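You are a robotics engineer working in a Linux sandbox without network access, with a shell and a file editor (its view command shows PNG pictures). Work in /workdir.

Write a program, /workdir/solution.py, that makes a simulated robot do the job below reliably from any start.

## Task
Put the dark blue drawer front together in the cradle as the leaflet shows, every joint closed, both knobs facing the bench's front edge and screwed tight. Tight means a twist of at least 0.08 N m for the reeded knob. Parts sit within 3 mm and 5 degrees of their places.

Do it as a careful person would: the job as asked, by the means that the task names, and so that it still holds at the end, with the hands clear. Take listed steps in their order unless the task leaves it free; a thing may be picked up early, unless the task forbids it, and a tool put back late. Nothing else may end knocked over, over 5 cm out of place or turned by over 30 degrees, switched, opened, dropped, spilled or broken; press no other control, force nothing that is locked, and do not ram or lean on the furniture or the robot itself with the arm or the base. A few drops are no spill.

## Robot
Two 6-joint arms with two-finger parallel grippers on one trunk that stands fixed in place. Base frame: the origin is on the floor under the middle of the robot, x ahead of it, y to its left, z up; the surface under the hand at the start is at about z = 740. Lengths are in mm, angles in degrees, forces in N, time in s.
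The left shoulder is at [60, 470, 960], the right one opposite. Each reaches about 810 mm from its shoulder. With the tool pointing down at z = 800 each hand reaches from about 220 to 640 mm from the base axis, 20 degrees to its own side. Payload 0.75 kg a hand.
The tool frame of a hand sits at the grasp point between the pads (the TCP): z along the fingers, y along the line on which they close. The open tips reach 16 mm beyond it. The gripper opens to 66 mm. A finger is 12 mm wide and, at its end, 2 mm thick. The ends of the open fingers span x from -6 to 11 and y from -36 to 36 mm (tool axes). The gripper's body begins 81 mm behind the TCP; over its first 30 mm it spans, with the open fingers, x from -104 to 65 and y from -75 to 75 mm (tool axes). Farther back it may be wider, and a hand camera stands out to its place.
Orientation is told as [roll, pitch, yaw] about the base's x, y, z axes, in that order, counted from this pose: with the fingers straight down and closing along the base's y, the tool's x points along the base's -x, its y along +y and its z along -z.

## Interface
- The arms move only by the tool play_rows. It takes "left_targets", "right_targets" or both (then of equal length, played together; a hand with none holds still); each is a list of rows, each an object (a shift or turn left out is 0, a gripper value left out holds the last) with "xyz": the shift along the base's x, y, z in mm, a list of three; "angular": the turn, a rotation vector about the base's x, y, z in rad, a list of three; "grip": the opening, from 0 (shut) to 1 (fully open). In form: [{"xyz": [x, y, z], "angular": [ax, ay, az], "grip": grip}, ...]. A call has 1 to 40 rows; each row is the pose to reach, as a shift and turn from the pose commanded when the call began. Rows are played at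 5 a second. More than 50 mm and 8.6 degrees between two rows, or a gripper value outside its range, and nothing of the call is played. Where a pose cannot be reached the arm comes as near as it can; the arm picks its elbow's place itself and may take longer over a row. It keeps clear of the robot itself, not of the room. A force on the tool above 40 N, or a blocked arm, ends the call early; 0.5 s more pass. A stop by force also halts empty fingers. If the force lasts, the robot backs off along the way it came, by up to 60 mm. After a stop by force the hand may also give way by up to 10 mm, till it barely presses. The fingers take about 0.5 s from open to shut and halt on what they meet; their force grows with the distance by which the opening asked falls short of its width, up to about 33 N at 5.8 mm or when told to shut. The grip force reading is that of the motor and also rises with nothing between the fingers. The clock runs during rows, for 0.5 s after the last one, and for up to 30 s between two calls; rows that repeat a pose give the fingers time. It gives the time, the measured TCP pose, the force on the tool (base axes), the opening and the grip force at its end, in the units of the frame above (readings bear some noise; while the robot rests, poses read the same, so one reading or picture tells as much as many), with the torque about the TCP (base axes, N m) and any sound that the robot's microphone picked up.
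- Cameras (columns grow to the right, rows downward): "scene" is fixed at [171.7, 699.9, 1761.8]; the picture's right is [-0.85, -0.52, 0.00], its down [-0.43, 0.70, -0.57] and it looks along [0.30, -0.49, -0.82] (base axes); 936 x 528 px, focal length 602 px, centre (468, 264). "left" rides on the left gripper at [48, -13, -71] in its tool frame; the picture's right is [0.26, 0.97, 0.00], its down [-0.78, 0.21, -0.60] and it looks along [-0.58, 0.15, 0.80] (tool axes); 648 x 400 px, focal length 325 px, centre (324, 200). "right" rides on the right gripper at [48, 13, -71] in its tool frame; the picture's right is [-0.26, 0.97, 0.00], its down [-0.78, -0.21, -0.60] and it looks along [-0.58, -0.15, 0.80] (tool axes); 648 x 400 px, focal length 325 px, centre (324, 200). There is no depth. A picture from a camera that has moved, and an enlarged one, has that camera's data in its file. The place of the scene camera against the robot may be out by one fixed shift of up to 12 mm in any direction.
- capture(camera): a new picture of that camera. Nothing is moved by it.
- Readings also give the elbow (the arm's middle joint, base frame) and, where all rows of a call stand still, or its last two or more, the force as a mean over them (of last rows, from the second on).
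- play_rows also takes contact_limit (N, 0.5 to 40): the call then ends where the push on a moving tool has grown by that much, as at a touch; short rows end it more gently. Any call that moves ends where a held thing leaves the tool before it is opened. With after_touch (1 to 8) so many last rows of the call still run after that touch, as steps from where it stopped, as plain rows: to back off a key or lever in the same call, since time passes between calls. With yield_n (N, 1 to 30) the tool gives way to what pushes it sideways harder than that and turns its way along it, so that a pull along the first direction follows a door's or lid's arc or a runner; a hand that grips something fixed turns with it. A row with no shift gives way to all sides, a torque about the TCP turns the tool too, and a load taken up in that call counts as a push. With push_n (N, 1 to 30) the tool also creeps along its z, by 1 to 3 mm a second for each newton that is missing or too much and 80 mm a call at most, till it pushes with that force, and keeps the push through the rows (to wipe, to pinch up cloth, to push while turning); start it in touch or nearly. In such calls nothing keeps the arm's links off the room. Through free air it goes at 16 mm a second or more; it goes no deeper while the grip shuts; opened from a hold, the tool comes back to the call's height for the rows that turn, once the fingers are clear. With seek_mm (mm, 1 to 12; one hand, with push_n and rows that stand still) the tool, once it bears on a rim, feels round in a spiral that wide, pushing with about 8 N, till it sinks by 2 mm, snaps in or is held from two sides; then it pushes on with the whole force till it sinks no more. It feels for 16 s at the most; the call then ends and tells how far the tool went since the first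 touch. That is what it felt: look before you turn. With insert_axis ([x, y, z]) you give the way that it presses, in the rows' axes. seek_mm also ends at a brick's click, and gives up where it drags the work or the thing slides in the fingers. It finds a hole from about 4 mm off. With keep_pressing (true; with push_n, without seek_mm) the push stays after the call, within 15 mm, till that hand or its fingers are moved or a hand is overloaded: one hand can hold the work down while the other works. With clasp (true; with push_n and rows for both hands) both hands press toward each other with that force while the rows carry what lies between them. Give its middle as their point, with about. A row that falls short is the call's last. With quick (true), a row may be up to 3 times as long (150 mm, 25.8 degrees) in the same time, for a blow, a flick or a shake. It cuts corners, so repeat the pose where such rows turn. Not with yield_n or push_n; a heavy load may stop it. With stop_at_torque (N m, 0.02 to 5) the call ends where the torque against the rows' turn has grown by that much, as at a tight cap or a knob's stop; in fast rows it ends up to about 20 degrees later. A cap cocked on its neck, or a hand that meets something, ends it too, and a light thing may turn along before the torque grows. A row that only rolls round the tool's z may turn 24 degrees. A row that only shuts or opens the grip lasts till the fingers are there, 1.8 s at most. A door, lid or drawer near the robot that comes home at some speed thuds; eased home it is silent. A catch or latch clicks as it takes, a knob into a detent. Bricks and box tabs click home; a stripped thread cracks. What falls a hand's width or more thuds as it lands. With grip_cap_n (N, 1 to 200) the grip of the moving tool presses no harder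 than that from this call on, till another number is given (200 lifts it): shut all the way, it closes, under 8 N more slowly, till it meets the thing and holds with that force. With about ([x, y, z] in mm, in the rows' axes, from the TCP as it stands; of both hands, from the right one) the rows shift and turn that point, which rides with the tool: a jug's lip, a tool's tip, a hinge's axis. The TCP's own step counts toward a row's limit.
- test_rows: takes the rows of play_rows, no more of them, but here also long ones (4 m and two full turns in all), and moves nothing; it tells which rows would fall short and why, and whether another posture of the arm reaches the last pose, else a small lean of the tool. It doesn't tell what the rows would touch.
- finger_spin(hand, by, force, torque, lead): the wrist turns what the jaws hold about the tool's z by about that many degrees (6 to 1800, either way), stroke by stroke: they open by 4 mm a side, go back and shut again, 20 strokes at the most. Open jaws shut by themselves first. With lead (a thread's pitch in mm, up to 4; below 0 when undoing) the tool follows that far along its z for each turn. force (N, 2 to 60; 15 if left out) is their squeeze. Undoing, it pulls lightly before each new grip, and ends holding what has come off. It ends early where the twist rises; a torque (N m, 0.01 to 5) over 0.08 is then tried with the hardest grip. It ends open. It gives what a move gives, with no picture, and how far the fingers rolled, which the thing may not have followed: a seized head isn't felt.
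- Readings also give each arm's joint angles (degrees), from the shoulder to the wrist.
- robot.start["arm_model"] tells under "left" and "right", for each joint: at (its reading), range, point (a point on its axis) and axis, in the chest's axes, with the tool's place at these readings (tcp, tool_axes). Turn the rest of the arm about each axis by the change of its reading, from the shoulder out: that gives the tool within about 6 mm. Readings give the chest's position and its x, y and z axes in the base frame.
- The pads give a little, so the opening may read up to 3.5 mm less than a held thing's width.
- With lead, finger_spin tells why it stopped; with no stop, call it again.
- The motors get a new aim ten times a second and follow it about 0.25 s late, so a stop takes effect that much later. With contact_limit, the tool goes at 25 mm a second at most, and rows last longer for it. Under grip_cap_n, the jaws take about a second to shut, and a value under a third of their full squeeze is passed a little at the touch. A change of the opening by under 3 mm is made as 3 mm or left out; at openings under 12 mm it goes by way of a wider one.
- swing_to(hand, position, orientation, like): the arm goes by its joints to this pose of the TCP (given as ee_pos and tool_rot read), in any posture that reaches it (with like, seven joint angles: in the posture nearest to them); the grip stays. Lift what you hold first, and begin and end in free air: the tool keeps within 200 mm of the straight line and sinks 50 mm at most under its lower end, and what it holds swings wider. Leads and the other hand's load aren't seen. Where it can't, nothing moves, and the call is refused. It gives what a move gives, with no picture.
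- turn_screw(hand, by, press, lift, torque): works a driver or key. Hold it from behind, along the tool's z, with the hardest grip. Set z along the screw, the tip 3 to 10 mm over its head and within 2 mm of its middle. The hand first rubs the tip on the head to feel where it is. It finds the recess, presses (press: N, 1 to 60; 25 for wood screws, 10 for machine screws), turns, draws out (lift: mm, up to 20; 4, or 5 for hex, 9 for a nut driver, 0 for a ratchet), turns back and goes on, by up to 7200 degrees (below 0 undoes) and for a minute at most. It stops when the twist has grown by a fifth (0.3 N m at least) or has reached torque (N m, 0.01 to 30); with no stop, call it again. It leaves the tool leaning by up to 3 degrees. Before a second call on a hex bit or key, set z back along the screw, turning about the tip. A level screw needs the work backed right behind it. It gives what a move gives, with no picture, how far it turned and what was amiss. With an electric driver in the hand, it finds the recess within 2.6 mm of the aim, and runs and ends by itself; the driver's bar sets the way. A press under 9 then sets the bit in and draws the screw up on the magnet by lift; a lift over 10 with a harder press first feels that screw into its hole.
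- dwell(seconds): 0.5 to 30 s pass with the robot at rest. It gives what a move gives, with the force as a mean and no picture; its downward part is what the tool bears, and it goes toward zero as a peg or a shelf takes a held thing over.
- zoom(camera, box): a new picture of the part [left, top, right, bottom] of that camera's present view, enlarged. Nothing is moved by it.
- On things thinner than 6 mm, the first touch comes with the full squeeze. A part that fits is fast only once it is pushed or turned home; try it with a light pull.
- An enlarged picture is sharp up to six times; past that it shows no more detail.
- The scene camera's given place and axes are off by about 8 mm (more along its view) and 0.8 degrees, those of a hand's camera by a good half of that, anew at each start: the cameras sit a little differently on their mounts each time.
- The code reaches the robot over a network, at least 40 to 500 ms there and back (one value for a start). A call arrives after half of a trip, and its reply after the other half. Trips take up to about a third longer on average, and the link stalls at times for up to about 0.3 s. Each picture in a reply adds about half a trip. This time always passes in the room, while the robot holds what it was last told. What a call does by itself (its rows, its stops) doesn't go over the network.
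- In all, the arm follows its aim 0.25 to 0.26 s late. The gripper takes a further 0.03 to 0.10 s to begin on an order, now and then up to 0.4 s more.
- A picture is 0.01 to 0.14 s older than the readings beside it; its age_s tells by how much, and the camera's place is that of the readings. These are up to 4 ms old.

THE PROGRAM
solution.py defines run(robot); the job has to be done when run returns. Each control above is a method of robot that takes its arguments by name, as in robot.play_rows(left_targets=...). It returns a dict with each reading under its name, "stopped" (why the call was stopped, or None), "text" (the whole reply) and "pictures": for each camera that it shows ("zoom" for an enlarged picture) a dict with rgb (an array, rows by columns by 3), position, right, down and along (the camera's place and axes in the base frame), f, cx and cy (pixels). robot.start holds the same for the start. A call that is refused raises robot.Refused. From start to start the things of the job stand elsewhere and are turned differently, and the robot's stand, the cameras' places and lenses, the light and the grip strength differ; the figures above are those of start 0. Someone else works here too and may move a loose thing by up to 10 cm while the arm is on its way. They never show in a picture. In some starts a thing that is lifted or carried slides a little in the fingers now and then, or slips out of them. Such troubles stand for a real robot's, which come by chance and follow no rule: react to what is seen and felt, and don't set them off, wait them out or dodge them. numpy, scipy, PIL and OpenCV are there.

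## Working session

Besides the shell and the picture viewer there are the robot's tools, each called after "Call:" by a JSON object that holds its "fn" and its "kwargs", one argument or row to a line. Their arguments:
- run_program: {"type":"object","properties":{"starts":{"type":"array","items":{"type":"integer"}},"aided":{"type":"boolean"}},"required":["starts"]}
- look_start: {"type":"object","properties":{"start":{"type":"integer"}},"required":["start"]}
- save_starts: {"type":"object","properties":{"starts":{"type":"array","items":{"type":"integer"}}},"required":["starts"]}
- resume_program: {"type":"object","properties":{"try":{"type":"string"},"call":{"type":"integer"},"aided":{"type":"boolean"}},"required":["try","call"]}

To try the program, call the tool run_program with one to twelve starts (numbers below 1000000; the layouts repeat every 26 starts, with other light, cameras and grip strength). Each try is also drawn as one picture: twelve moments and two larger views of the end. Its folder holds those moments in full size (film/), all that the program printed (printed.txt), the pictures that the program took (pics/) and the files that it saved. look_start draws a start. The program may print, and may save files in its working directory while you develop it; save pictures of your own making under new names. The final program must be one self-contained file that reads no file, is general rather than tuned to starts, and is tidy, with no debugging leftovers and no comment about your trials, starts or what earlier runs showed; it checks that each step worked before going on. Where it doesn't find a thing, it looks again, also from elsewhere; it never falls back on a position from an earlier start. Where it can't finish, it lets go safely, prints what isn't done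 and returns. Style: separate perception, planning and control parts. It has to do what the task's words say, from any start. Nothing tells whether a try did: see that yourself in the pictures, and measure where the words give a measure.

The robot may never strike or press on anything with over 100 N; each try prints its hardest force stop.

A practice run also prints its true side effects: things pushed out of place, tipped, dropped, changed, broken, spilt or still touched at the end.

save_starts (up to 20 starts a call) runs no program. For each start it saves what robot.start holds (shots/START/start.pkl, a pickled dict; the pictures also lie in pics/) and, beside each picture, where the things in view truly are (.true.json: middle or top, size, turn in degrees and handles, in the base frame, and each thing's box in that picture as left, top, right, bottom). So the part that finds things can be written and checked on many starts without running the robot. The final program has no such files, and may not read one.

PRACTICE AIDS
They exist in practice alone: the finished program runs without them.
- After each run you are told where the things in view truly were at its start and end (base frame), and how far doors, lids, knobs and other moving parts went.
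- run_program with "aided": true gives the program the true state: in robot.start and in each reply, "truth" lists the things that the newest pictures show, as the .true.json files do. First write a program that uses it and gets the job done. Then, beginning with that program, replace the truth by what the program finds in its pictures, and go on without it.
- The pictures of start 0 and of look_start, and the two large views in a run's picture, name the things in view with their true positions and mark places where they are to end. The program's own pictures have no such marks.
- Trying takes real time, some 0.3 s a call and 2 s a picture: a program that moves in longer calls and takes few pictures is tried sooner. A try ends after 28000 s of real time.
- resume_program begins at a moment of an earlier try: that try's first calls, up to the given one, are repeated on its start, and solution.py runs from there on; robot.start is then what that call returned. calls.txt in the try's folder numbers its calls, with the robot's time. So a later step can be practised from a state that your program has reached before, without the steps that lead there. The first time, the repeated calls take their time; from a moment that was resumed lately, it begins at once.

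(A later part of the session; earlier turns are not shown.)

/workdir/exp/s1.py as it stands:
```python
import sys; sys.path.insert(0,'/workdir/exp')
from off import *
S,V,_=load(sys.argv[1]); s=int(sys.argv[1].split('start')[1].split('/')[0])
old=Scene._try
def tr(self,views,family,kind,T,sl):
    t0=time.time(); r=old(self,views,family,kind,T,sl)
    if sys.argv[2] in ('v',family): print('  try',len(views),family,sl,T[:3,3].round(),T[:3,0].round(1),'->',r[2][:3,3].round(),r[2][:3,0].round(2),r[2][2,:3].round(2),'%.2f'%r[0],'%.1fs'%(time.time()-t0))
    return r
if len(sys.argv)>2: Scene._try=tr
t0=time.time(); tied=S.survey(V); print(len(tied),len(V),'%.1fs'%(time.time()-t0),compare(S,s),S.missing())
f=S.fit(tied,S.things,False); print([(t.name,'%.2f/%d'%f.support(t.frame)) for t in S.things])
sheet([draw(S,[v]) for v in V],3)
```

```bash
cd /workdir && cat dev/i_hands.py dev/k_job.py
```

```text
# ======================================================================================
# Control: moving and looking
# ======================================================================================


class Setback(Exception):
    """Something didn't go as planned."""


class Lost(Setback):
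    """A part isn't where it was taken to be."""

    def __init__(self, thing):
        super().__init__(f"the {thing.family} isn't where it should be")
        self.thing = thing


def joint_path(start, waypoints, stride):
    """Joint angles for rows that pass some waypoints, with about `stride` mm between them."""
    path = []
    for end in waypoints:
        count = int(np.linalg.norm((end - start) * Workspace.LEVERS) / stride) + 1
        path += [start + (end - start) * k / count for k in range(1, count + 1)] + [end]
        start = end
    return path


class Hands:
    """Moves the arms through the scene and keeps the scene up to date."""

    def __init__(self, robot):
        self.robot, self.arms, self.scene = robot, Arms(robot), Scene(robot.start)
        self.lenses = {camera: Picture(raw) for camera, raw in robot.start["pictures"].items()}
        self.leaflet = self.bare = self.steadying = None
        self.room = Room(np.mean([tool_reading(robot.start, hand)[1, 3] for hand in SIDE]))
        self.sync()

    def sync(self):
        self.scene.read(self.arms.q, self.arms.opening)
        for hand, drive in self.arms.drives.items():
            drive.load = self.scene.load(hand)

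    def arm(self, hand):
        """The arm as it truly stands."""
        scene, thing = self.scene, self.scene.held(hand)
        tool, values = scene.tools[hand], scene.belief.values
        cargo = (thing.kind, values[thing.name]) if thing else ()
        return Arm(hand, tool.q + tool.slack(values, tool.torques), values[hand][10:], scene.opening[hand], *cargo)

    def space(self):
        things = {thing: self.scene.pose(thing) for thing in self.scene.things if not thing.holder}
        for thing in self.scene.loose():
            sunk = BENCH_Z - apply(things[thing], thing.kind.shape.points)[:, 2].min()
            things[thing] = shifted(things[thing], max(sunk, 0) * EZ)
        return Workspace(things, [self.arm(hand) for hand in SIDE], self.room)

    def grips(self, hand):
        """Whether the fingers' opening bears out that the hand holds something."""
        thing = self.scene.held(hand)
        return bool(thing) and self.scene.opening[hand] > max(thing.grasp.width - 5, 1.2)

    # Moves

    def follow(self, paths, opening=None, **options):
        """Plays paths of joint readings; a stop is a setback."""
        stopped = self.arms.follow(paths, dict.fromkeys(paths, opening), **options)
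        self.sync()
        for hand in paths:
            if self.scene.held(hand) and not self.grips(hand):
                raise Lost(self.scene.held(hand))
        if stopped:
            raise Setback(f"the arm was stopped: {stopped}")

    def travel(self, goal, opening=None):
        """Takes an arm through free air to a posture, with the other one out of its way."""
        if not goal:
            raise Setback("a pose is out of reach")
        hand = goal.hand
        busy = self.scene.held(other(hand)) or self.steadying == other(hand)
        for margin in [AT_WORK + 3] if busy else [IN_TRANSIT, AT_WORK]:
            arm, space = self.arm(hand), self.space()
            arm = arm.holding(max(arm.opening, opening or 0), arm.kind, arm.hold)
            spare = np.minimum(space.with_arms().clearance(arm.at(goal.q)), margin)
            route = (space.clearance(arm.at(goal.q)) >= spare).all() and space.route(arm, goal.q)
            if route:
                slack = arm.q - self.arms.q[hand]
                return self.follow({hand: [q - slack for q in joint_path(arm.q, route, 38 if arm.kind else 50)]}, opening)
            if margin is IN_TRANSIT:
                self.park(other(hand))
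        raise Setback(f"there is no way for the {hand} arm")

    def park(self, hand):
        arm = self.arm(hand)
        goal = arm.reaching(pose(TOOL_DOWN, (300, shoulder(hand)[1], 1030)))
        if np.abs(goal.q - arm.q).max() < 3 * DEG:
            return
        route = self.space().route(arm, goal.q)
        if not route:
            raise Setback(f"the {hand} arm can't get clear")
        self.follow({hand: [q - arm.q + self.arms.q[hand] for q in joint_path(arm.q, route, 50)]})

    def line(self, hand, tools, stride):
        """Joint readings along straight lines through some tool poses."""
        path, start = [], self.scene.tool(hand)
        for end in tools:
            distance, angle = gap(start, end)
            count = int(max(distance, 200 * angle) / stride) + 1
            path += [self.scene.readings_for(hand, blend(start, end, k / count)) for k in range(1, count + 1)]
            start = end
        if any(q is None for q in path):
            raise Setback(f"the {hand} arm can't reach")
        return path

    def glide(self, hand, *tools, stride=12, **options):
        self.follow({hand: self.line(hand, tools, stride)}, **options)

    def settle(self, hand, tool, points, tolerance, way=np.zeros(3), tries=5):
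        """Brings the tool to a pose, till some points (in tool axes) are within the tolerance; along `way`, thrice that."""
        for attempt in range(tries):
            misses = apply(self.scene.tool(hand), points) - apply(tool, points)
            miss = np.linalg.norm(misses - np.outer(misses @ way, way) * 2 / 3, axis=1).max()
            if miss < tolerance * (1 + 0.2 * attempt):
                return
            self.glide(hand, tool)

    def press(self, hand, tool, force, stride=6):
        """Goes toward a pose in touch with something, and presses there with a force."""
        path = self.line(hand, [tool], stride)
        lead = self.arms.drives[hand].lead(path[-1], force, tool[:3, 3])
        self.follow({hand: path + [path[-1] + lead]}, free=False)

    def ease(self, hand):
        """Takes the push off the arm where it stands."""
        self.arms.drives[hand].q = self.arms.q[hand]
        self.follow({hand: [self.arms.q[hand]]}, free=False)

    def grip(self, hand, opening):
        """Opens or shuts the fingers. A stop by force halts them, so they are then told once more."""
        for _ in range(2):
            if not self.arms.play({hand: [self.arms.drives[hand].aim] * 2}, {hand: opening}, grip_cap_n=HARDEST_GRIP):
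                break
        self.sync()

    # Looks

    def view(self, camera, focus=None, lasting=False):
        """A new view; it is enlarged to the points in focus if they are small in it."""
        if focus is not None:
            lens = self.lenses[camera]
            pixels, depth = lens.pixels(self.scene.belief.pose(self.scene.camera(camera)), focus)
            size = lens.size * max((np.ptp(pixels, axis=0) + 90 * lens.f / abs(depth.mean())) / lens.size).clip(0.2, 1)
            corner = np.clip((pixels.min(0) + pixels.max(0) - size) / 2, 0, lens.size - size)
            if size[0] < 0.75 * lens.size[0]:
                raw = self.robot.zoom(camera=camera, box=np.r_[corner, corner + size].astype(int).tolist())
                return self.scene.view(camera, raw["pictures"]["zoom"], True, lasting)
        return self.scene.view(camera, self.robot.capture(camera=camera)["pictures"][camera], False, lasting)

    def expect(self, views, thing):
        """Takes in some views, which must show a thing about where it is taken to be."""
        before = self.scene.pose(thing)
        if self.scene.track(views, [thing]):
            raise Lost(thing)
        if gap(before, self.scene.pose(thing))[1] > (65 if thing.holder or thing.placed else 25) * DEG:
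            raise Setback(f"the {thing.family} is turned otherwise than it seemed to be")

    def hidden_share(self, arm, eye, points):
        """The share of some points that a camera on this arm, in another posture, wouldn't see."""
        scene = self.scene
        tools = {**scene.tools, arm.hand: ToolFrame(arm.hand, arm.hand + " play",
                                                    arm.q - self.arm(arm.hand).q + self.arms.q[arm.hand], 0)}
        placed = [(scene.belief.pose(frame), shape) for frame, shape in scene.bodies() + scene.robot_bodies(tools)]
        depth = first_hits(eye, points - eye, placed)[0]
        camera = arm.tool @ scene.belief.values[arm.hand + " camera"]
        lens = self.lenses[arm.hand]
        pixels, ahead = lens.pixels(camera, points)
        return np.mean((depth < 1 - 6 / np.linalg.norm(points - eye, axis=1)) | ~lens.shows(pixels, 10) | (ahead < 0))

    def viewpoint(self, hand, points, avoid=(), **wishes):
        space = self.space()
        return viewpoint(space.with_arms(*space.arms, *avoid), self.arm(hand), self.scene.belief.values[hand + " camera"],
                         points, lambda arm, eye: self.hidden_share(arm, eye, points), **wishes)

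    def lookout(self, hand, x, y, turn):
        """The arm over a spot of its half of the bench, or as near to that as it comes from its own side."""
        axes = rot_z(turn * SIDE[hand]) @ rot_y(12 * DEG) @ TOOL_DOWN
        tools = (pose(axes, (x, self.room.middle - SIDE[hand] * (y + more), 1030)) for more in range(0, 150, 25))
        return next(filter(None, map(self.arm(hand).reaching, tools)), None)

    def survey(self):
        """Looks over the whole bench with all three cameras, till everything is found."""
        scene, views = self.scene, []
        for attempt, stops in enumerate((((330, 470), (330, 300), (330, 150)), ((280, 220), (400, 400)),
                                         ((420, 170), (280, 520)))):
            for x, y in stops:
                goals = {hand: goal for hand in SIDE if (goal := self.lookout(hand, x, y, 0.3 * attempt))}
                if scene.things:
                    for goal in goals.values():
                        self.travel(goal, None if scene.held(goal.hand) else FULL_OPENING)
                else:
                    self.follow({hand: joint_path(self.arms.q[hand], [goal.q], 50) for hand, goal in goals.items()})
                views += [self.view(camera, lasting=True) for camera in ["scene"] * (y != 300) + list(SIDE)]
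            tied = scene.survey(views)
            if not scene.missing():
                break
            if len(tied) < len(views) / 2:
                scene.start_over()
        for view, thing in itertools.product(tied, scene.loose("rail") + scene.loose("upright")):
            if not thing.identified:
                scene.read_grooves(view, thing)
        bench = scene.bench_map(tied)
        self.bare = bench.bare(apply(scene.pose(t), t.kind.probes) for t in scene.loose() if t.kind is not PANEL)
        scene.forget_views()
        if scene.missing():
            raise Setback("not found: " + ", ".join(scene.missing()))
        if self.leaflet is None:
            self.leaflet = bench.leaflet()
            used = np.vstack([apply(scene.pose(thing), thing.kind.probes) for thing in scene.things])
            self.room = Room(scene.pose(scene.cradle)[1, 3], self.leaflet, used)

    def is_bare(self, points):
        """Whether the bench under some points was seen to be empty."""
        cells = BenchMap.cells(points)
        return bool((cells >= 0).all() and (cells < self.bare.shape).all() and self.bare[cells[:, 0], cells[:, 1]].all()
                    and points[:, 0].min() > BENCH_FRONT + 5)

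    def identify(self):
        """Looks at the narrow faces of rails and uprights till it is known which is which and where the grooves are."""
        scene, tried = self.scene, []
        while unseen := scene.identify():
            def order(face):
                return tried.count(face), (scene.pose(face[0])[:3, :3] @ scene.narrow_face(*face)[0]) @ (1, 0, -2)

            thing, side = face = min(unseen, key=order)
            if tried.count(face) > 1:
                raise Setback(f"the groove of the {thing.family} can't be made out")
            tried.append(face)
            T, (normal, points) = scene.pose(thing), scene.narrow_face(thing, side)
            normal, points = T[:3, :3] @ normal, apply(T, points[::16, 3:12:2].reshape(-1, 3))
            hands = sorted((hand for hand in SIDE if not scene.held(hand)), key=lambda hand: SIDE[hand] * T[1, 3])
            goals = (self.viewpoint(hand, points, facing=unit(normal + 0.5 * EZ),
                                    suits=lambda way: abs(way @ T[:3, 0]) < 1.45 * way @ normal) for hand in hands)
            goal = next(filter(None, goals), None)
            if goal:
                self.travel(goal, FULL_OPENING)
                view = self.view(goal.hand)
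                self.expect([view], thing)
                for part in scene.loose("rail") + scene.loose("upright"):
                    if not part.identified:
                        scene.read_grooves(view, part)


# ======================================================================================
# Control: the job
# ======================================================================================


class Job(Fitter):
    """Follows the leaflet's steps."""

    PIECES_OF_WORK, SETBACKS, CORRECTIONS = 70, 16, 3

    def __init__(self, robot):
        super().__init__(robot)
        self.steps = assembly()
        self.slots, self.top = [slot for step in self.steps[1:] for slot in step], self.steps[-2][0]
        self.failures = self.reseatings = self.straightenings = 0
        self.stale, self.faults, self.moved = False, [], set()
        for hand in SIDE:
            self.scene.place_camera(hand, self.scene.view(hand, robot.start["pictures"][hand]))

    def take_stock(self):
        """Finds every thing's place, and which way round it lies."""
        if self.stale or self.scene.missing():
            self.stale = False
            self.survey()
        self.identify()

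    def strike_out(self):
        """Opens the slots again whose parts are gone from them."""
        self.steps[0][0].thing = self.scene.cradle
        for slot in self.slots:
            if slot.thing not in self.scene.things:
                slot.thing, slot.fast = None, False

    def move_aside(self, thing, slot=None):
        """Lays a held part down where it can be taken for a slot, or else where it is out of the way."""
        space, cradle = self.space(), self.scene.pose(self.scene.cradle)
        if not slot:
            space = built(space, [slot for slot in self.slots if slot.kind is not KNOB], cradle)
        option = Planner(space, thing, slot).resting_place(thing.holder, self.grasp_of(thing), self.is_bare)
        if not option:
            raise Setback(f"there is no room to lay the {thing.family} down")
        self.moved.add(thing)
        self.lay_down(thing, option)

    def clear_away(self, things):
        """Moves the first of some loose parts that can be taken out of the way; False if none can."""
        for thing in things:
            option = Planner(self.space(), thing).best_pick()
            if option:
                self.pick(thing, option)
                self.move_aside(thing)
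                return True
        return False

    def fill(self, slots):
        """Fills one of some slots, unless a part first has to be moved away that they would shut in."""
        scene, space, kind = self.scene, self.space(), slots[0].kind
        trapped = [thing for thing in scene.loose()
                   if thing not in self.moved and shut_in(space, thing, slots, scene.pose(scene.cradle))]
        parts = [thing for thing in trapped if thing.kind is kind][:1]
        stuck = [thing for thing in trapped if thing not in parts]
        if self.clear_away(stuck):
            return
        parts = parts or [thing for thing in scene.loose() if thing.kind is kind]
        options = [Option(option.cost, option.arm, option.grasp, slot=slot, thing=thing)
                   for slot, thing in itertools.product(slots, parts)
                   if (option := Planner(space, thing, slot).best_pick())]
        choice = cheapest(options)
        if stuck or not choice:
            if self.clear_away(part for thing in stuck or parts for part in obstacles(space, thing)):
                return
        if not choice:
            raise Setback(f"no part for the {slots[0].title} can be taken")
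        self.pick(choice.thing, choice)
        self.deliver(choice.thing, sorted(slots, key=lambda slot: slot is not choice.slot))

    def deliver(self, thing, slots):
        """Puts a held part into one of some slots, if need be by the other hand, or else lays it down."""
        slots = [slot for slot in slots if slot.kind is thing.kind and not slot.thing]
        for _ in range(2):
            planners = [Planner(self.space(), thing, slot) for slot in slots]
            for planner in planners:
                put = planner.put(thing.holder, self.grasp_of(thing), STRETCH)
                if put:
                    return self.insert(planner.slot, thing, put)
            meeting = next(filter(None, (planner.handover(thing.holder, self.grasp_of(thing)) for planner in planners)), None)
            if not meeting:
                break
            self.pass_on(thing, meeting)
        self.move_aside(thing, *slots[:1])

    def next_slots(self):
        """The slots of the first step that aren't done."""
        return next(filter(None, ([slot for slot in step if not slot.fast] for step in self.steps[1:])), [])

    def inspect(self):
        """Looks at the front from both ends; returns the slots that gape, those out of place, and its top's lean in mm."""
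        scene, slots = self.scene, [slot for slot in self.slots if slot.thing]
        cradle = scene.pose(scene.cradle)
        for hand, s in SIDE.items():
            points = apply(cradle, list(itertools.product([-12], (-60 * s, -180 * s), (35, 120, 200))))
            goal = self.viewpoint(hand, points, facing=unit((-1, -1.2 * s, 0.7)), nearest=220)
            self.travel(goal, FULL_OPENING) if goal else self.park(hand)
        scene.sway()
        for slot in slots:
            scene.belief.loosen(slot.thing.name, spread(0.4, 0.6))
        self.expect([self.view(hand) for hand in SIDE], self.top.thing)
        cradle, gaping, astray = scene.pose(scene.cradle), [], []
        for slot in slots:
            distance, angle = gap(scene.pose(slot.thing), slot.nominal(cradle))
            if slot.kind is RAIL and self.offsets(slot, slot.thing)[0].max() > 2.2:
                gaping.append(slot)
            if distance > (3 if slot.kind is RAIL else 4) or angle > 5 * DEG:
                astray.append(slot)
        return gaping, astray, abs(apply(inverse(cradle), scene.pose(self.top.thing)[:3, 3])[0])

    def check_front(self):
        """Inspects the front, and corrects what can be corrected; it is then inspected again."""
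        gaping, astray, lean = self.inspect()
        if gaping and self.reseatings < self.CORRECTIONS:
            self.reseatings += 1
            self.top.fast = False
        elif (astray or lean > 2) and not self.next_slots() and self.straightenings < self.CORRECTIONS:
            self.straightenings += 1
            self.straighten(self.top)
        else:
            self.faults = gaping + astray

    def advance(self):
        """Does the next piece of work; returns whether there is none left."""
        self.strike_out()
        for hand in SIDE:
            if self.scene.held(hand):
                self.deliver(self.scene.held(hand), self.next_slots() if self.failures < 3 else [])
                return False
        slots = self.next_slots()
        slack = next((slot for slot in slots if slot.thing), None)
        if self.stale or self.scene.missing() or self.scene.identify():
            self.take_stock()
        elif self.faults is None and self.top.fast:
            self.check_front()
        elif slack and slack.kind is KNOB:
            self.faults = None
            self.tighten(slack, self.top)
        elif slack:
            self.reseat(slack)
        elif slots:
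            self.fill(slots)
        else:
            return True
        return False

    def recover(self, trouble):
        """Forgets what has turned out to be wrong; after two failures in a row, all is looked over again."""
        print(f"Setback: {trouble}")
        self.failures += 1
        self.stale = self.failures > 1
        for hand in filter(self.scene.held, SIDE):
            self.grip(hand, 0)
            if not self.grips(hand):
                self.scene.remove(self.scene.held(hand))
        if isinstance(trouble, Lost) and trouble.thing in self.scene.loose():
            self.scene.remove(trouble.thing)
        self.sync()

    def attempt(self, work):
        """Does some work and returns its result, or None after a setback."""
        try:
            return work()
        except (Setback, self.robot.Refused, np.linalg.LinAlgError) as trouble:
            self.recover(trouble)
            return None

    def carry_out(self):
        setbacks = 0
        for _ in range(self.PIECES_OF_WORK):
            finished = self.attempt(self.advance)
            if finished is None:
                setbacks += 1
            else:
                self.failures = 0
            if finished or setbacks == self.SETBACKS:
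                break
        for thing in filter(None, map(self.scene.held, SIDE)):
            self.attempt(lambda: self.move_aside(thing))
        for hand in 2 * list(SIDE):
            self.attempt(lambda: self.park(hand))

    def report(self):
        undone = [slot.title for slot in self.slots if not slot.fast or slot in (self.faults or [])]
        if undone:
            return "Not done: " + ", ".join(undone)
        return "The drawer front is done." if self.faults is not None else "Not done: the last check"


def run(robot):
    job = Job(robot)
    job.carry_out()
    print(job.report())
```

```bash
cd /workdir && timeout 500 python3 exp/s1.py runs/022_start23/survey0285.pkl rail | cut -c1-300; cat dev/c_edges.py
```

```text
  try 6 rail 0 [429. -15. 750.] [ 0.  0. -1.] -> [434. -15. 752.] [-0.02  0.01 -1.  ] [-1.    0.01 -0.02] 0.92 0.1s
8 8 2.4s ra/pa[-55  26  15] pa/kn[ -46 -138   -9] up/mu[  49 -131   98] up/ra[66  0 85] up/pa[ -56 -133   88] cradle [479.2 -12.1] -0.1 pa/pa[ 6 -3 -2] kn/kn[ 7 -5 -2] kn/kn[6 1 0] ra/ra[25 -2 -9] []
[('rail 7', '1.00/39'), ('panel 12', '1.00/124'), ('upright 16', '0.96/51'), ('upright 23', '0.85/27'), ('upright 30', '0.95/20'), ('cradle 34', '0.78/130'), ('panel 123', '1.00/132'), ('knob 268', '0.64/39'), ('knob 283', '0.86/42'), ('rail 291', '0.93/138')]

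# ======================================================================================
# Perception: pictures, and the edges that a model should show in them
# ======================================================================================


class Picture:
    """A picture as brightness, warmth (red less blue) and green, in units of the bench's brightness."""

    def __init__(self, raw, balance=None):
        rgb = raw["rgb"].astype(np.float32)
        sparse = rgb[::4, ::4].reshape(-1, 3)
        level = sparse.mean(1)
        if balance is None:
            light = sparse[(level >= np.percentile(level, 75)) & (sparse.max(1) < 252)]
            balance = np.median(light / light.mean(1, keepdims=True), axis=0) if len(light) else np.ones(3)
        self.balance = balance
        mix = np.array([[1 / 3, 1 / 3, 1 / 3], [1, 0, -1], [-0.5, 1, -0.5]]) / balance
        mix /= max(np.percentile(level, 90), 110)
        self.channels = cv2.GaussianBlur(cv2.transform(rgb, mix.astype(np.float32)), (0, 0), 0.7)
        self.f, self.centre = raw["f"], np.array([raw["cx"], raw["cy"]]) - 0.5
        self.size = np.array(rgb.shape[1::-1])

    def pixels(self, camera, points):
        """Where points appear for a camera pose, and their depths."""
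        local = (np.asarray(points) - camera[:3, 3]) @ camera[:3, :3]
        return self.f * local[..., :2] / np.maximum(local[..., 2:], 1e-3) + self.centre, local[..., 2]

    def rays(self, camera, pixels):
        """The lines of sight through pixels, scaled to a depth of 1."""
        flat = (pixels - self.centre) / self.f
        return np.concatenate([flat, np.ones_like(flat[..., :1])], axis=-1) @ camera[:3, :3].T

    def shows(self, pixels, margin=0):
        return np.all((pixels >= margin) & (pixels <= self.size - 1 - margin), axis=-1)

    def read(self, pixels):
        return cv2.remap(self.channels, pixels.astype(np.float32), None, cv2.INTER_LINEAR,
                         borderMode=cv2.BORDER_REPLICATE)


def first_hits(eye, rays, placed):
    """For rays from the eye: the depth, body number, solid number and material of what each meets first."""
    depth = np.full(len(rays), np.inf)
    body, part, material = np.full((3, len(rays)), -1)
    directions = unit(rays)
    for b, (T, shape) in enumerate(placed):
        origin = (eye - T[:3, 3]) @ T[:3, :3]
        local = None
        for k, solid in enumerate(shape.solids):
            to_centre = T[:3, :3] @ (solid.centre - origin)
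            beyond = to_centre @ to_centre - solid.radius ** 2
            near = np.flatnonzero(directions @ to_centre > (np.sqrt(beyond) if beyond > 0 else -np.inf))
            if not len(near):
                continue
            if local is None:
                local = rays @ T[:3, :3]
            slope = solid.planes[:, :3] @ local[near].T
            slope[slope == 0] = 1e-12
            t = -(solid.planes[:, :3] @ origin + solid.planes[:, 3])[:, None] / slope
            enter = np.where(slope < 0, t, -np.inf).max(0)
            hit = (enter < np.where(slope > 0, t, np.inf).min(0)) & (enter > 0) & (enter < depth[near])
            near = near[hit]
            depth[near], body[near], part[near], material[near] = enter[hit], b, k, solid.material
    return depth, body, part, material


class Edges:
    """Points on the visible edges of some bodies in one picture, and what the picture shows across them."""

    CANDIDATES = 3

    def __init__(self, picture, camera, placed, wanted, spacing):
        self.picture = picture
        rows = np.vstack([np.zeros((0, 12))] + [self._sample(camera, *placed[b], b, spacing) for b in wanted])
        self.local, points, tangents = rows[:, 0:3], rows[:, 3:6], rows[:, 6:9]
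        self.body, solid, crease = rows[:, 9].astype(int), rows[:, 10].astype(int), rows[:, 11] > 0
        self.pixels, self.depth = picture.pixels(camera, points)
        along = unit(picture.pixels(camera, points + 0.1 * tangents)[0] - self.pixels)
        self.normal = np.c_[along[:, 1], -along[:, 0]]
        keep = self._classify(camera, placed, points, solid, crease)
        for name in ("local", "body", "pixels", "depth", "normal", "weights", "blur", "firm", "sure"):
            setattr(self, name, getattr(self, name)[keep])

    def _sample(self, camera, T, shape, number, spacing):
        """Rows of local point, point, tangent, body, solid and crease flag, evenly spaced in the picture."""
        picture = self.picture
        relative = inverse(camera) @ T
        sight = unit(inverse(relative)[:3, 3] - (shape.starts + shape.ends) / 2)
        a, b = (sight * shape.normal_a).sum(1), (sight * shape.normal_b).sum(1)
        shown = np.where((a > b)[:, None], shape.normal_a, shape.normal_b)
        mirroring = (np.abs(shown).max(1) > 0.999) & (np.maximum(a, b) < 0.17) & (np.maximum(a, b) > 0.03) & shape.glossy
        chosen = np.flatnonzero(np.where(shape.is_crease, np.minimum(a, b) > 0.08, (a * b < 0) & ~mirroring))
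        flip = np.sign((cross(shape.normal_a + shape.normal_b, shape.ends - shape.starts) * -sight).sum(1))[chosen]
        start, end = shape.starts[chosen], shape.ends[chosen]
        p, q = apply(relative, start), apply(relative, end)
        low, high = -picture.centre / picture.f, (picture.size - 1 - picture.centre) / picture.f
        walls = np.array([[1, 0, -low[0]], [0, 1, -low[1]], [-1, 0, high[0]], [0, -1, high[1]]])
        dp, dq = p @ walls.T, q @ walls.T
        crossing = dp / np.where(dp == dq, 1e-12, dp - dq)
        t0, t1 = np.where(dp < 0, crossing, 0).max(1), np.where(dq < 0, crossing, 1).min(1)
        inside = (t0 < t1) & ~((dp < 0) & (dq < 0)).any(1)
        p, q = p + t0[:, None] * (q - p), p + t1[:, None] * (q - p)
        zp, zq = np.maximum(p[:, 2], 1e-3), np.maximum(q[:, 2], 1e-3)
        length = picture.f * np.linalg.norm(p[:, :2] / zp[:, None] - q[:, :2] / zq[:, None], axis=1)
        count = np.where(inside, length / spacing + (chosen * 0.618) % 1, 0).astype(int)
        edge = np.repeat(np.arange(len(count)), count)
        s = (np.arange(len(edge)) - np.repeat(np.cumsum(count) - count, count) + 0.5) / count[edge]
        s = s * zp[edge] / (s * zp[edge] + (1 - s) * zq[edge])
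        span = (end - start)[edge]
        local = start[edge] + (t0[edge] + s * (t1 - t0)[edge])[:, None] * span
        tangents = unit(span) @ T[:3, :3].T * np.where(flip[edge] < 0, -1, 1)[:, None]
        return np.c_[local, apply(T, local), tangents, np.full(len(edge), number),
                     shape.owner[chosen][edge], shape.is_crease[chosen][edge]]

    def _classify(self, camera, placed, points, solid, crease):
        """Finds what lies on both sides of each point, and from that the change of colour to expect."""
        n = len(points)
        side = np.vstack([self.pixels - 1.5 * self.normal, self.pixels + 3.0 * self.normal])
        depth, body, part, material = first_hits(camera[:3, 3], self.picture.rays(camera, side), placed)
        own = (body == np.tile(self.body, 2)) & (part == np.tile(solid, 2))
        inner, outer, behind = material[:n], material[n:], depth[n:] - self.depth
        slack = 2 + 8 * self.depth / self.picture.f
        keep = own[:n] & self.picture.shows(self.pixels, 3) & np.where(crease, own[n:], behind > -slack)
        keep &= crease | (inner != outer) | (behind > 5)
        self.weights = CONTRAST[inner, outer]
        self.firm = self.weights.any(1) | (crease & (inner == BRASS))
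        keep &= self.firm | np.isin(inner, (PAINT, WOOD))
        self.blur = np.where(self.firm, np.where(inner == BRASS, 0.15, 0.08), np.where(crease, 0.5, 0.3))
        self.blur[(behind < slack) & ~crease] = 0.4
        self.sure = self.firm & (outer != ROBOT) & ~((outer == WOOD) & (behind < 45)) & ((inner != ROBOT) | (outer != PAINT))
        return keep

    def strength(self, change, level):
        """How well changes of colour about some levels (one row of each for each point) agree with the expected ones."""
        light = level[..., :1] + 0.08
        change = change / light
        change[..., 1:] -= change[..., :1] * level[..., 1:] / light
        expected = np.einsum("nkc,nc->nk", change, self.weights)
        return np.where(self.weights.any(1)[:, None], expected, np.hypot(0.6 * change[..., 0], change[..., 1]))

    def agreement(self, shifts, width):
        """How well all points together lie on edges of some width, for each column of their shifts."""
        places, half = self.pixels[:, None] + shifts, self.normal[:, None] * width
        outer, inner = self.picture.read(places + half), self.picture.read(places - half)
        return np.clip(self.strength(outer - inner, (outer + inner) / 2), 0, np.where(self.firm, 0.3, 0.1)[:, None]).sum(0)

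    def search(self, reach, spacing):
        """Finds the clearest few edges within reach (pixels) along each point's normal."""
        steps = np.arange(-reach - 4, reach + 5)
        line = self.pixels[:, None] + steps[:, None] * self.normal[:, None]
        along = (self.normal[:, ::-1] * (1, -1))[:, None] * min(spacing / 4, 2.0)
        profile = sum(self.picture.read(line + k * along) for k in (-1, 0, 1)) / 3
        response = self.strength(profile[:, 4:-2] - profile[:, 2:-4], (profile[:, 6:] + profile[:, :-6]) / 2)
        before, here, after = response[:, :-2], response[:, 1:-1], response[:, 2:]
        peak = (here >= before) & (here > after) & (here > 0.04) & self.picture.shows(line[:, 4:-4], 1)
        score = np.where(peak, here, 0)
        best = np.argsort(-score, axis=1)[:, :self.CANDIDATES]
        fraction = 0.5 * (after - before) / np.maximum(2 * here - before - after, 1e-6)
        self.offsets = np.take_along_axis(steps[4:-4] + np.clip(fraction, -0.5, 0.5), best, 1)
        score = np.take_along_axis(score, best, 1)
        self.scores = np.minimum(score / 0.14, 1) * score / np.maximum(score[:, :1], 1e-6)

    def linearise(self, camera, poses):
        """Each point's shift in the picture since it was sampled, and the twist rates of both its coordinates."""
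        points = np.zeros_like(self.local)
        for b in np.unique(self.body):
            points[self.body == b] = apply(poses[b], self.local[self.body == b])
        pixels, depth = self.picture.pixels(camera, points)
        flat = (pixels - self.picture.centre) / self.picture.f
        rate = (camera[:3, :2].T - flat[:, :, None] * camera[:3, 2]) * (self.picture.f / depth)[:, None, None]
        return pixels - self.pixels, np.concatenate([cross(points[:, None], rate), rate], axis=-1)

    def misfit(self, shift, tolerance):
        """The way from each point to its likeliest edge, in pixels, and how far that edge is trusted."""
        ways = self.offsets - (shift * self.normal).sum(1)[:, None]
        trust = self.scores / (1 + (ways / tolerance[:, None]) ** 2) ** 2
        best = trust.argmax(1)[:, None]
        return np.take_along_axis(ways, best, 1)[:, 0], np.take_along_axis(trust, best, 1)[:, 0]
```

View /tmp/a.png

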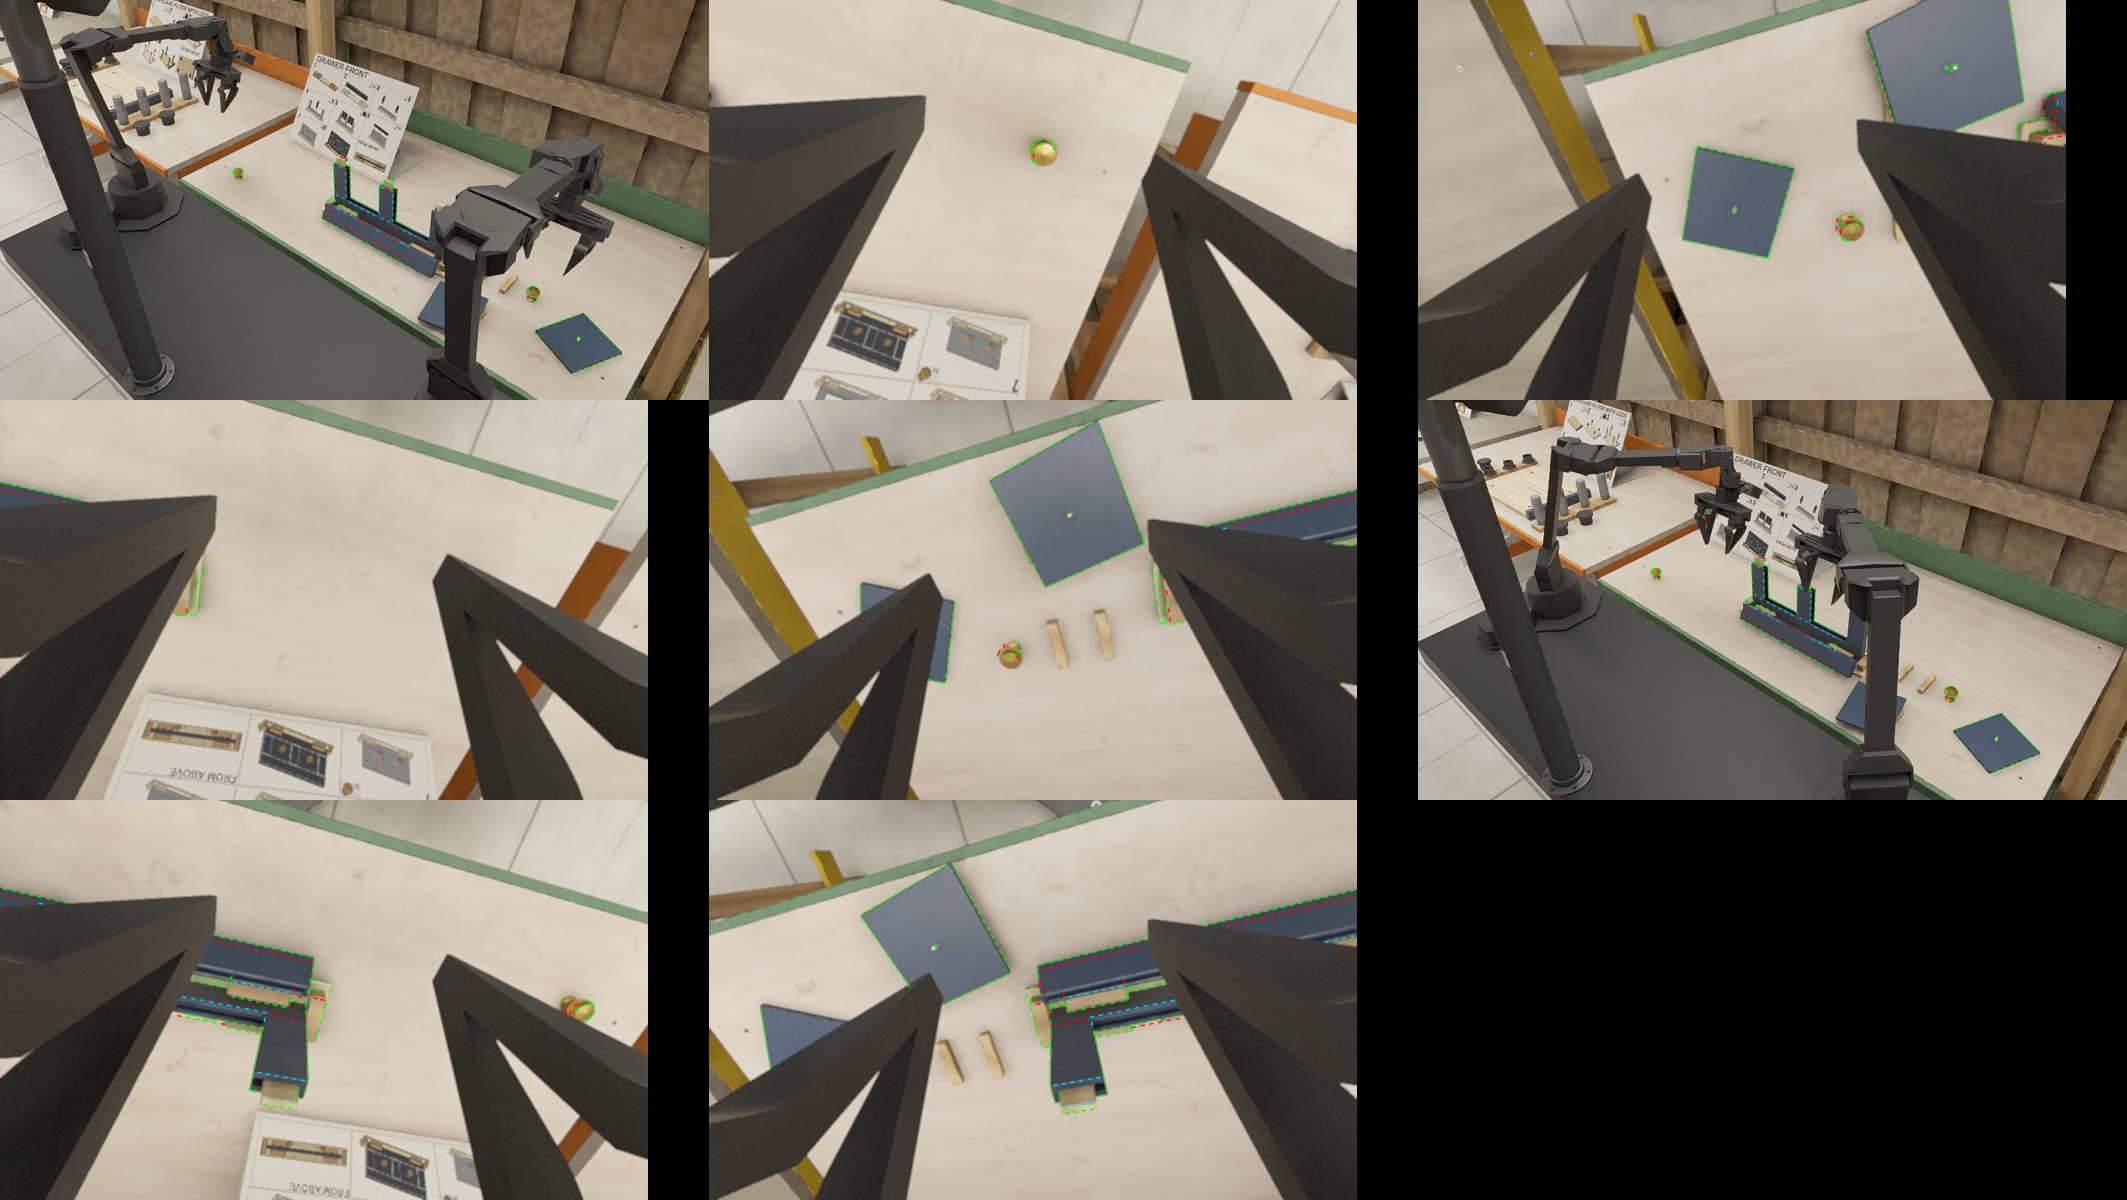

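```bash
cd /workdir && sed -n '/^class Fit/,$p' dev/d_belief.py; sed -n '/^class View/,/^class Fit/p' dev/d_belief.py; grep -n "CONTRAST" -A12 dev/b_parts.py | head -40
```

```text
class Fit:
    """Moves the belief till the edges of the wanted frames lie on the edges in the views."""

    INDEPENDENT_POINTS = 30

    def __init__(self, belief, views, wanted, spacing=9):
        self.belief, self.views, self.wanted, self.spacing = belief, views, wanted, spacing
        self.prior = np.linalg.inv(belief.cov)
        self.root = np.linalg.cholesky(belief.cov)
        self.step = np.zeros(len(belief.cov))
        self.information = self.prior
        self.counts = {frame: np.zeros(2) for frame in wanted}

    def run(self, sweep=True):
        self._sample()
        if sweep and self._sweep([[0, 1, 2]], 50):
            self._sample()
            self._sweep([[k] for k in range(6)], 97)
            self._sample()
        for reach, tolerances in ((8, (4.0, 2.5, 1.5)), (4, (1.2, 0.8, 0.7))):
            if reach == 4:
                self._sample()
            for edges in self.edges:
                edges.search(reach, self.spacing)
            for tolerance in tolerances:
                self._descend(tolerance)
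        return self

    def reach_out(self):
        """Draws the belief toward edges that lie far off, as the ends of long things may."""
        for tolerances in ((16, 12), (8, 6)):
            self._sample()
            for edges in self.edges:
                edges.search(tolerances[0] + 6, self.spacing)
            for tolerance in tolerances:
                self._descend(tolerance)
        return self

    def total(self):
        """The numbers of all strong edge points that were found and that were expected."""
        return sum(self.counts.values(), np.zeros(2))

    def support(self, frame):
        """The share of a frame's expected strong edge points that were found in place, and their number."""
        found, expected = self.counts[frame]
        return found / max(expected, 1), expected

    def surprise(self):
        """The square of how far the fit has moved the belief, in standard deviations."""
        return self.step @ self.prior @ self.step

    def accept(self):
        self.belief.values = self.belief.varied(self.step)
        cov = np.linalg.inv(self.information)
        self.belief.cov = (cov + cov.T) / 2

    def _placed(self):
        values, known = self.belief.varied(self.step), {}
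        return lambda frame: self.belief.locate(frame, values, known)

    def _sample(self):
        locate = self._placed()
        self.seen, self.edges = [], []
        for view in self.views:
            wanted = [b for b, (frame, _) in enumerate(view.bodies) if frame in self.wanted]
            placed = [(locate(frame)[0], shape) for frame, shape in view.bodies]
            edges = Edges(view.picture, locate(view.camera)[0], placed, wanted, self.spacing)
            if len(edges.body):
                self.seen.append(view)
                self.edges.append(edges)

    def _linearise(self, view, edges, locate):
        numbers = np.unique(edges.body)
        camera, camera_rate = locate(view.camera)
        shift, rates = edges.linearise(camera, {b: locate(view.bodies[b][0])[0] for b in numbers})
        return shift, rates, {b: locate(view.bodies[b][0])[1] - camera_rate for b in numbers}

    def _sweep(self, groups, percentile):
        """Tries a grid along each group of the belief's most telling doubts; False if they are too small for that.

        A grid is fine enough for the given percentile of the points.
        """
        locate, movers = self._placed(), []
        for view, edges in zip(self.seen, self.edges):
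            _, rates, relative = self._linearise(view, edges, locate)
            mover = np.zeros((len(rates), 2, len(self.step)))
            for b, J in relative.items():
                mover[edges.body == b] = rates[edges.body == b] @ (J @ self.root)
            movers.append(mover)
        if sum(map(len, movers)) < 6:
            return False
        across = np.vstack([np.einsum("nc,nck->nk", e.normal, m) for e, m in zip(self.edges, movers)])
        modes = np.linalg.svd(across, full_matrices=False)[2][:6]
        moves = np.abs(across @ modes.T)
        sizes = np.maximum(np.percentile(moves, percentile, axis=0), np.sqrt((moves ** 2).mean(0))) + 1e-6
        if sizes.max() < 2:
            return False
        start, best = modes @ np.linalg.solve(self.root, self.step), np.zeros(6)
        for group in groups:
            pitch = max(1.5, (np.prod(np.maximum(6 * sizes[group], 2)) / 2500) ** (1 / len(group)))
            ticks = [np.arange(-int(3 * s / pitch), int(3 * s / pitch) + 1) * pitch / s if k in group else [best[k]]
                     for k, s in enumerate(sizes)]
            grid = np.array(list(itertools.product(*ticks)))
            grid = grid[(grid[:, group] ** 2).sum(1) < 10]
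            score = sum(edges.agreement(np.einsum("nck,gk->ngc", mover @ modes.T, grid), 0.8 + pitch * 0.8)
                        for edges, mover in zip(self.edges, movers))
            best = grid[np.argmax(score / len(across) - 0.002 * ((grid + start) ** 2).sum(1))]
        self.step = self.step + self.root @ (best @ modes)
        return True

    def _descend(self, tolerance):
        locate = self._placed()
        information, pull = self.prior.copy(), -self.prior @ self.step
        self.counts = {frame: np.zeros(2) for frame in self.wanted}
        for view, edges in zip(self.seen, self.edges):
            shift, rates, relative = self._linearise(view, edges, locate)
            rows = np.einsum("nc,nck->nk", edges.normal, rates)
            noise = np.hypot(0.4, edges.blur * edges.picture.f / edges.depth)
            ways, trust = edges.misfit(shift, np.hypot(tolerance, 2 * noise))
            weight = trust / noise ** 2
            for b, J in relative.items():
                own = edges.body == b
                weighted = rows[own].T * weight[own] * min(1, self.INDEPENDENT_POINTS / own.sum())
                information += J.T @ (weighted @ rows[own]) @ J
                pull += J.T @ (weighted @ ways[own])
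                self.counts[view.bodies[b][0]] += (trust[own & edges.sure] > 0.2).sum(), (own & edges.sure).sum()
        self.information = information
        self.step = self.step + np.linalg.solve(information, pull)

class View:
    """A picture with its camera's frame and the (frame, shape) pairs of all that may show in it."""

    def __init__(self, picture, camera, bodies):
        self.picture, self.camera, self.bodies = picture, camera, bodies

    def with_bodies(self, bodies):
        return View(self.picture, self.camera, self.bodies + bodies)


class Fit:
24:CONTRAST = contrast_table()
25-
26-
27-# ======================================================================================
28-# Models: the parts. Their axes are those of the finished front: x to its back, y to the left, z up.
29-# ======================================================================================
30-
31-BENCH_Z, BENCH_FRONT = 740.0, 270.0
32-PLATE, RAIL_HEIGHT, UPRIGHT_HEIGHT, TENON, GROOVE = 12.0, 45.0, 100.0, 20.0, 10.0
33-STILE_Y, PANEL_Y, STUD, THREAD, PITCH, KNOB_WIDTH = 157.5, 78.75, 12.0, 5.0, 0.8, 30.0
34-HALF_TURN_X, HALF_TURN_Y, HALF_TURN_Z = (pose(np.diag(2 * axis - 1)) for axis in np.eye(3))
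35-FACE_UP, FACE_DOWN, TOPPLED = rot_y(np.pi / 2), rot_y(-np.pi / 2), rot_y(13 * DEG)
36-
```

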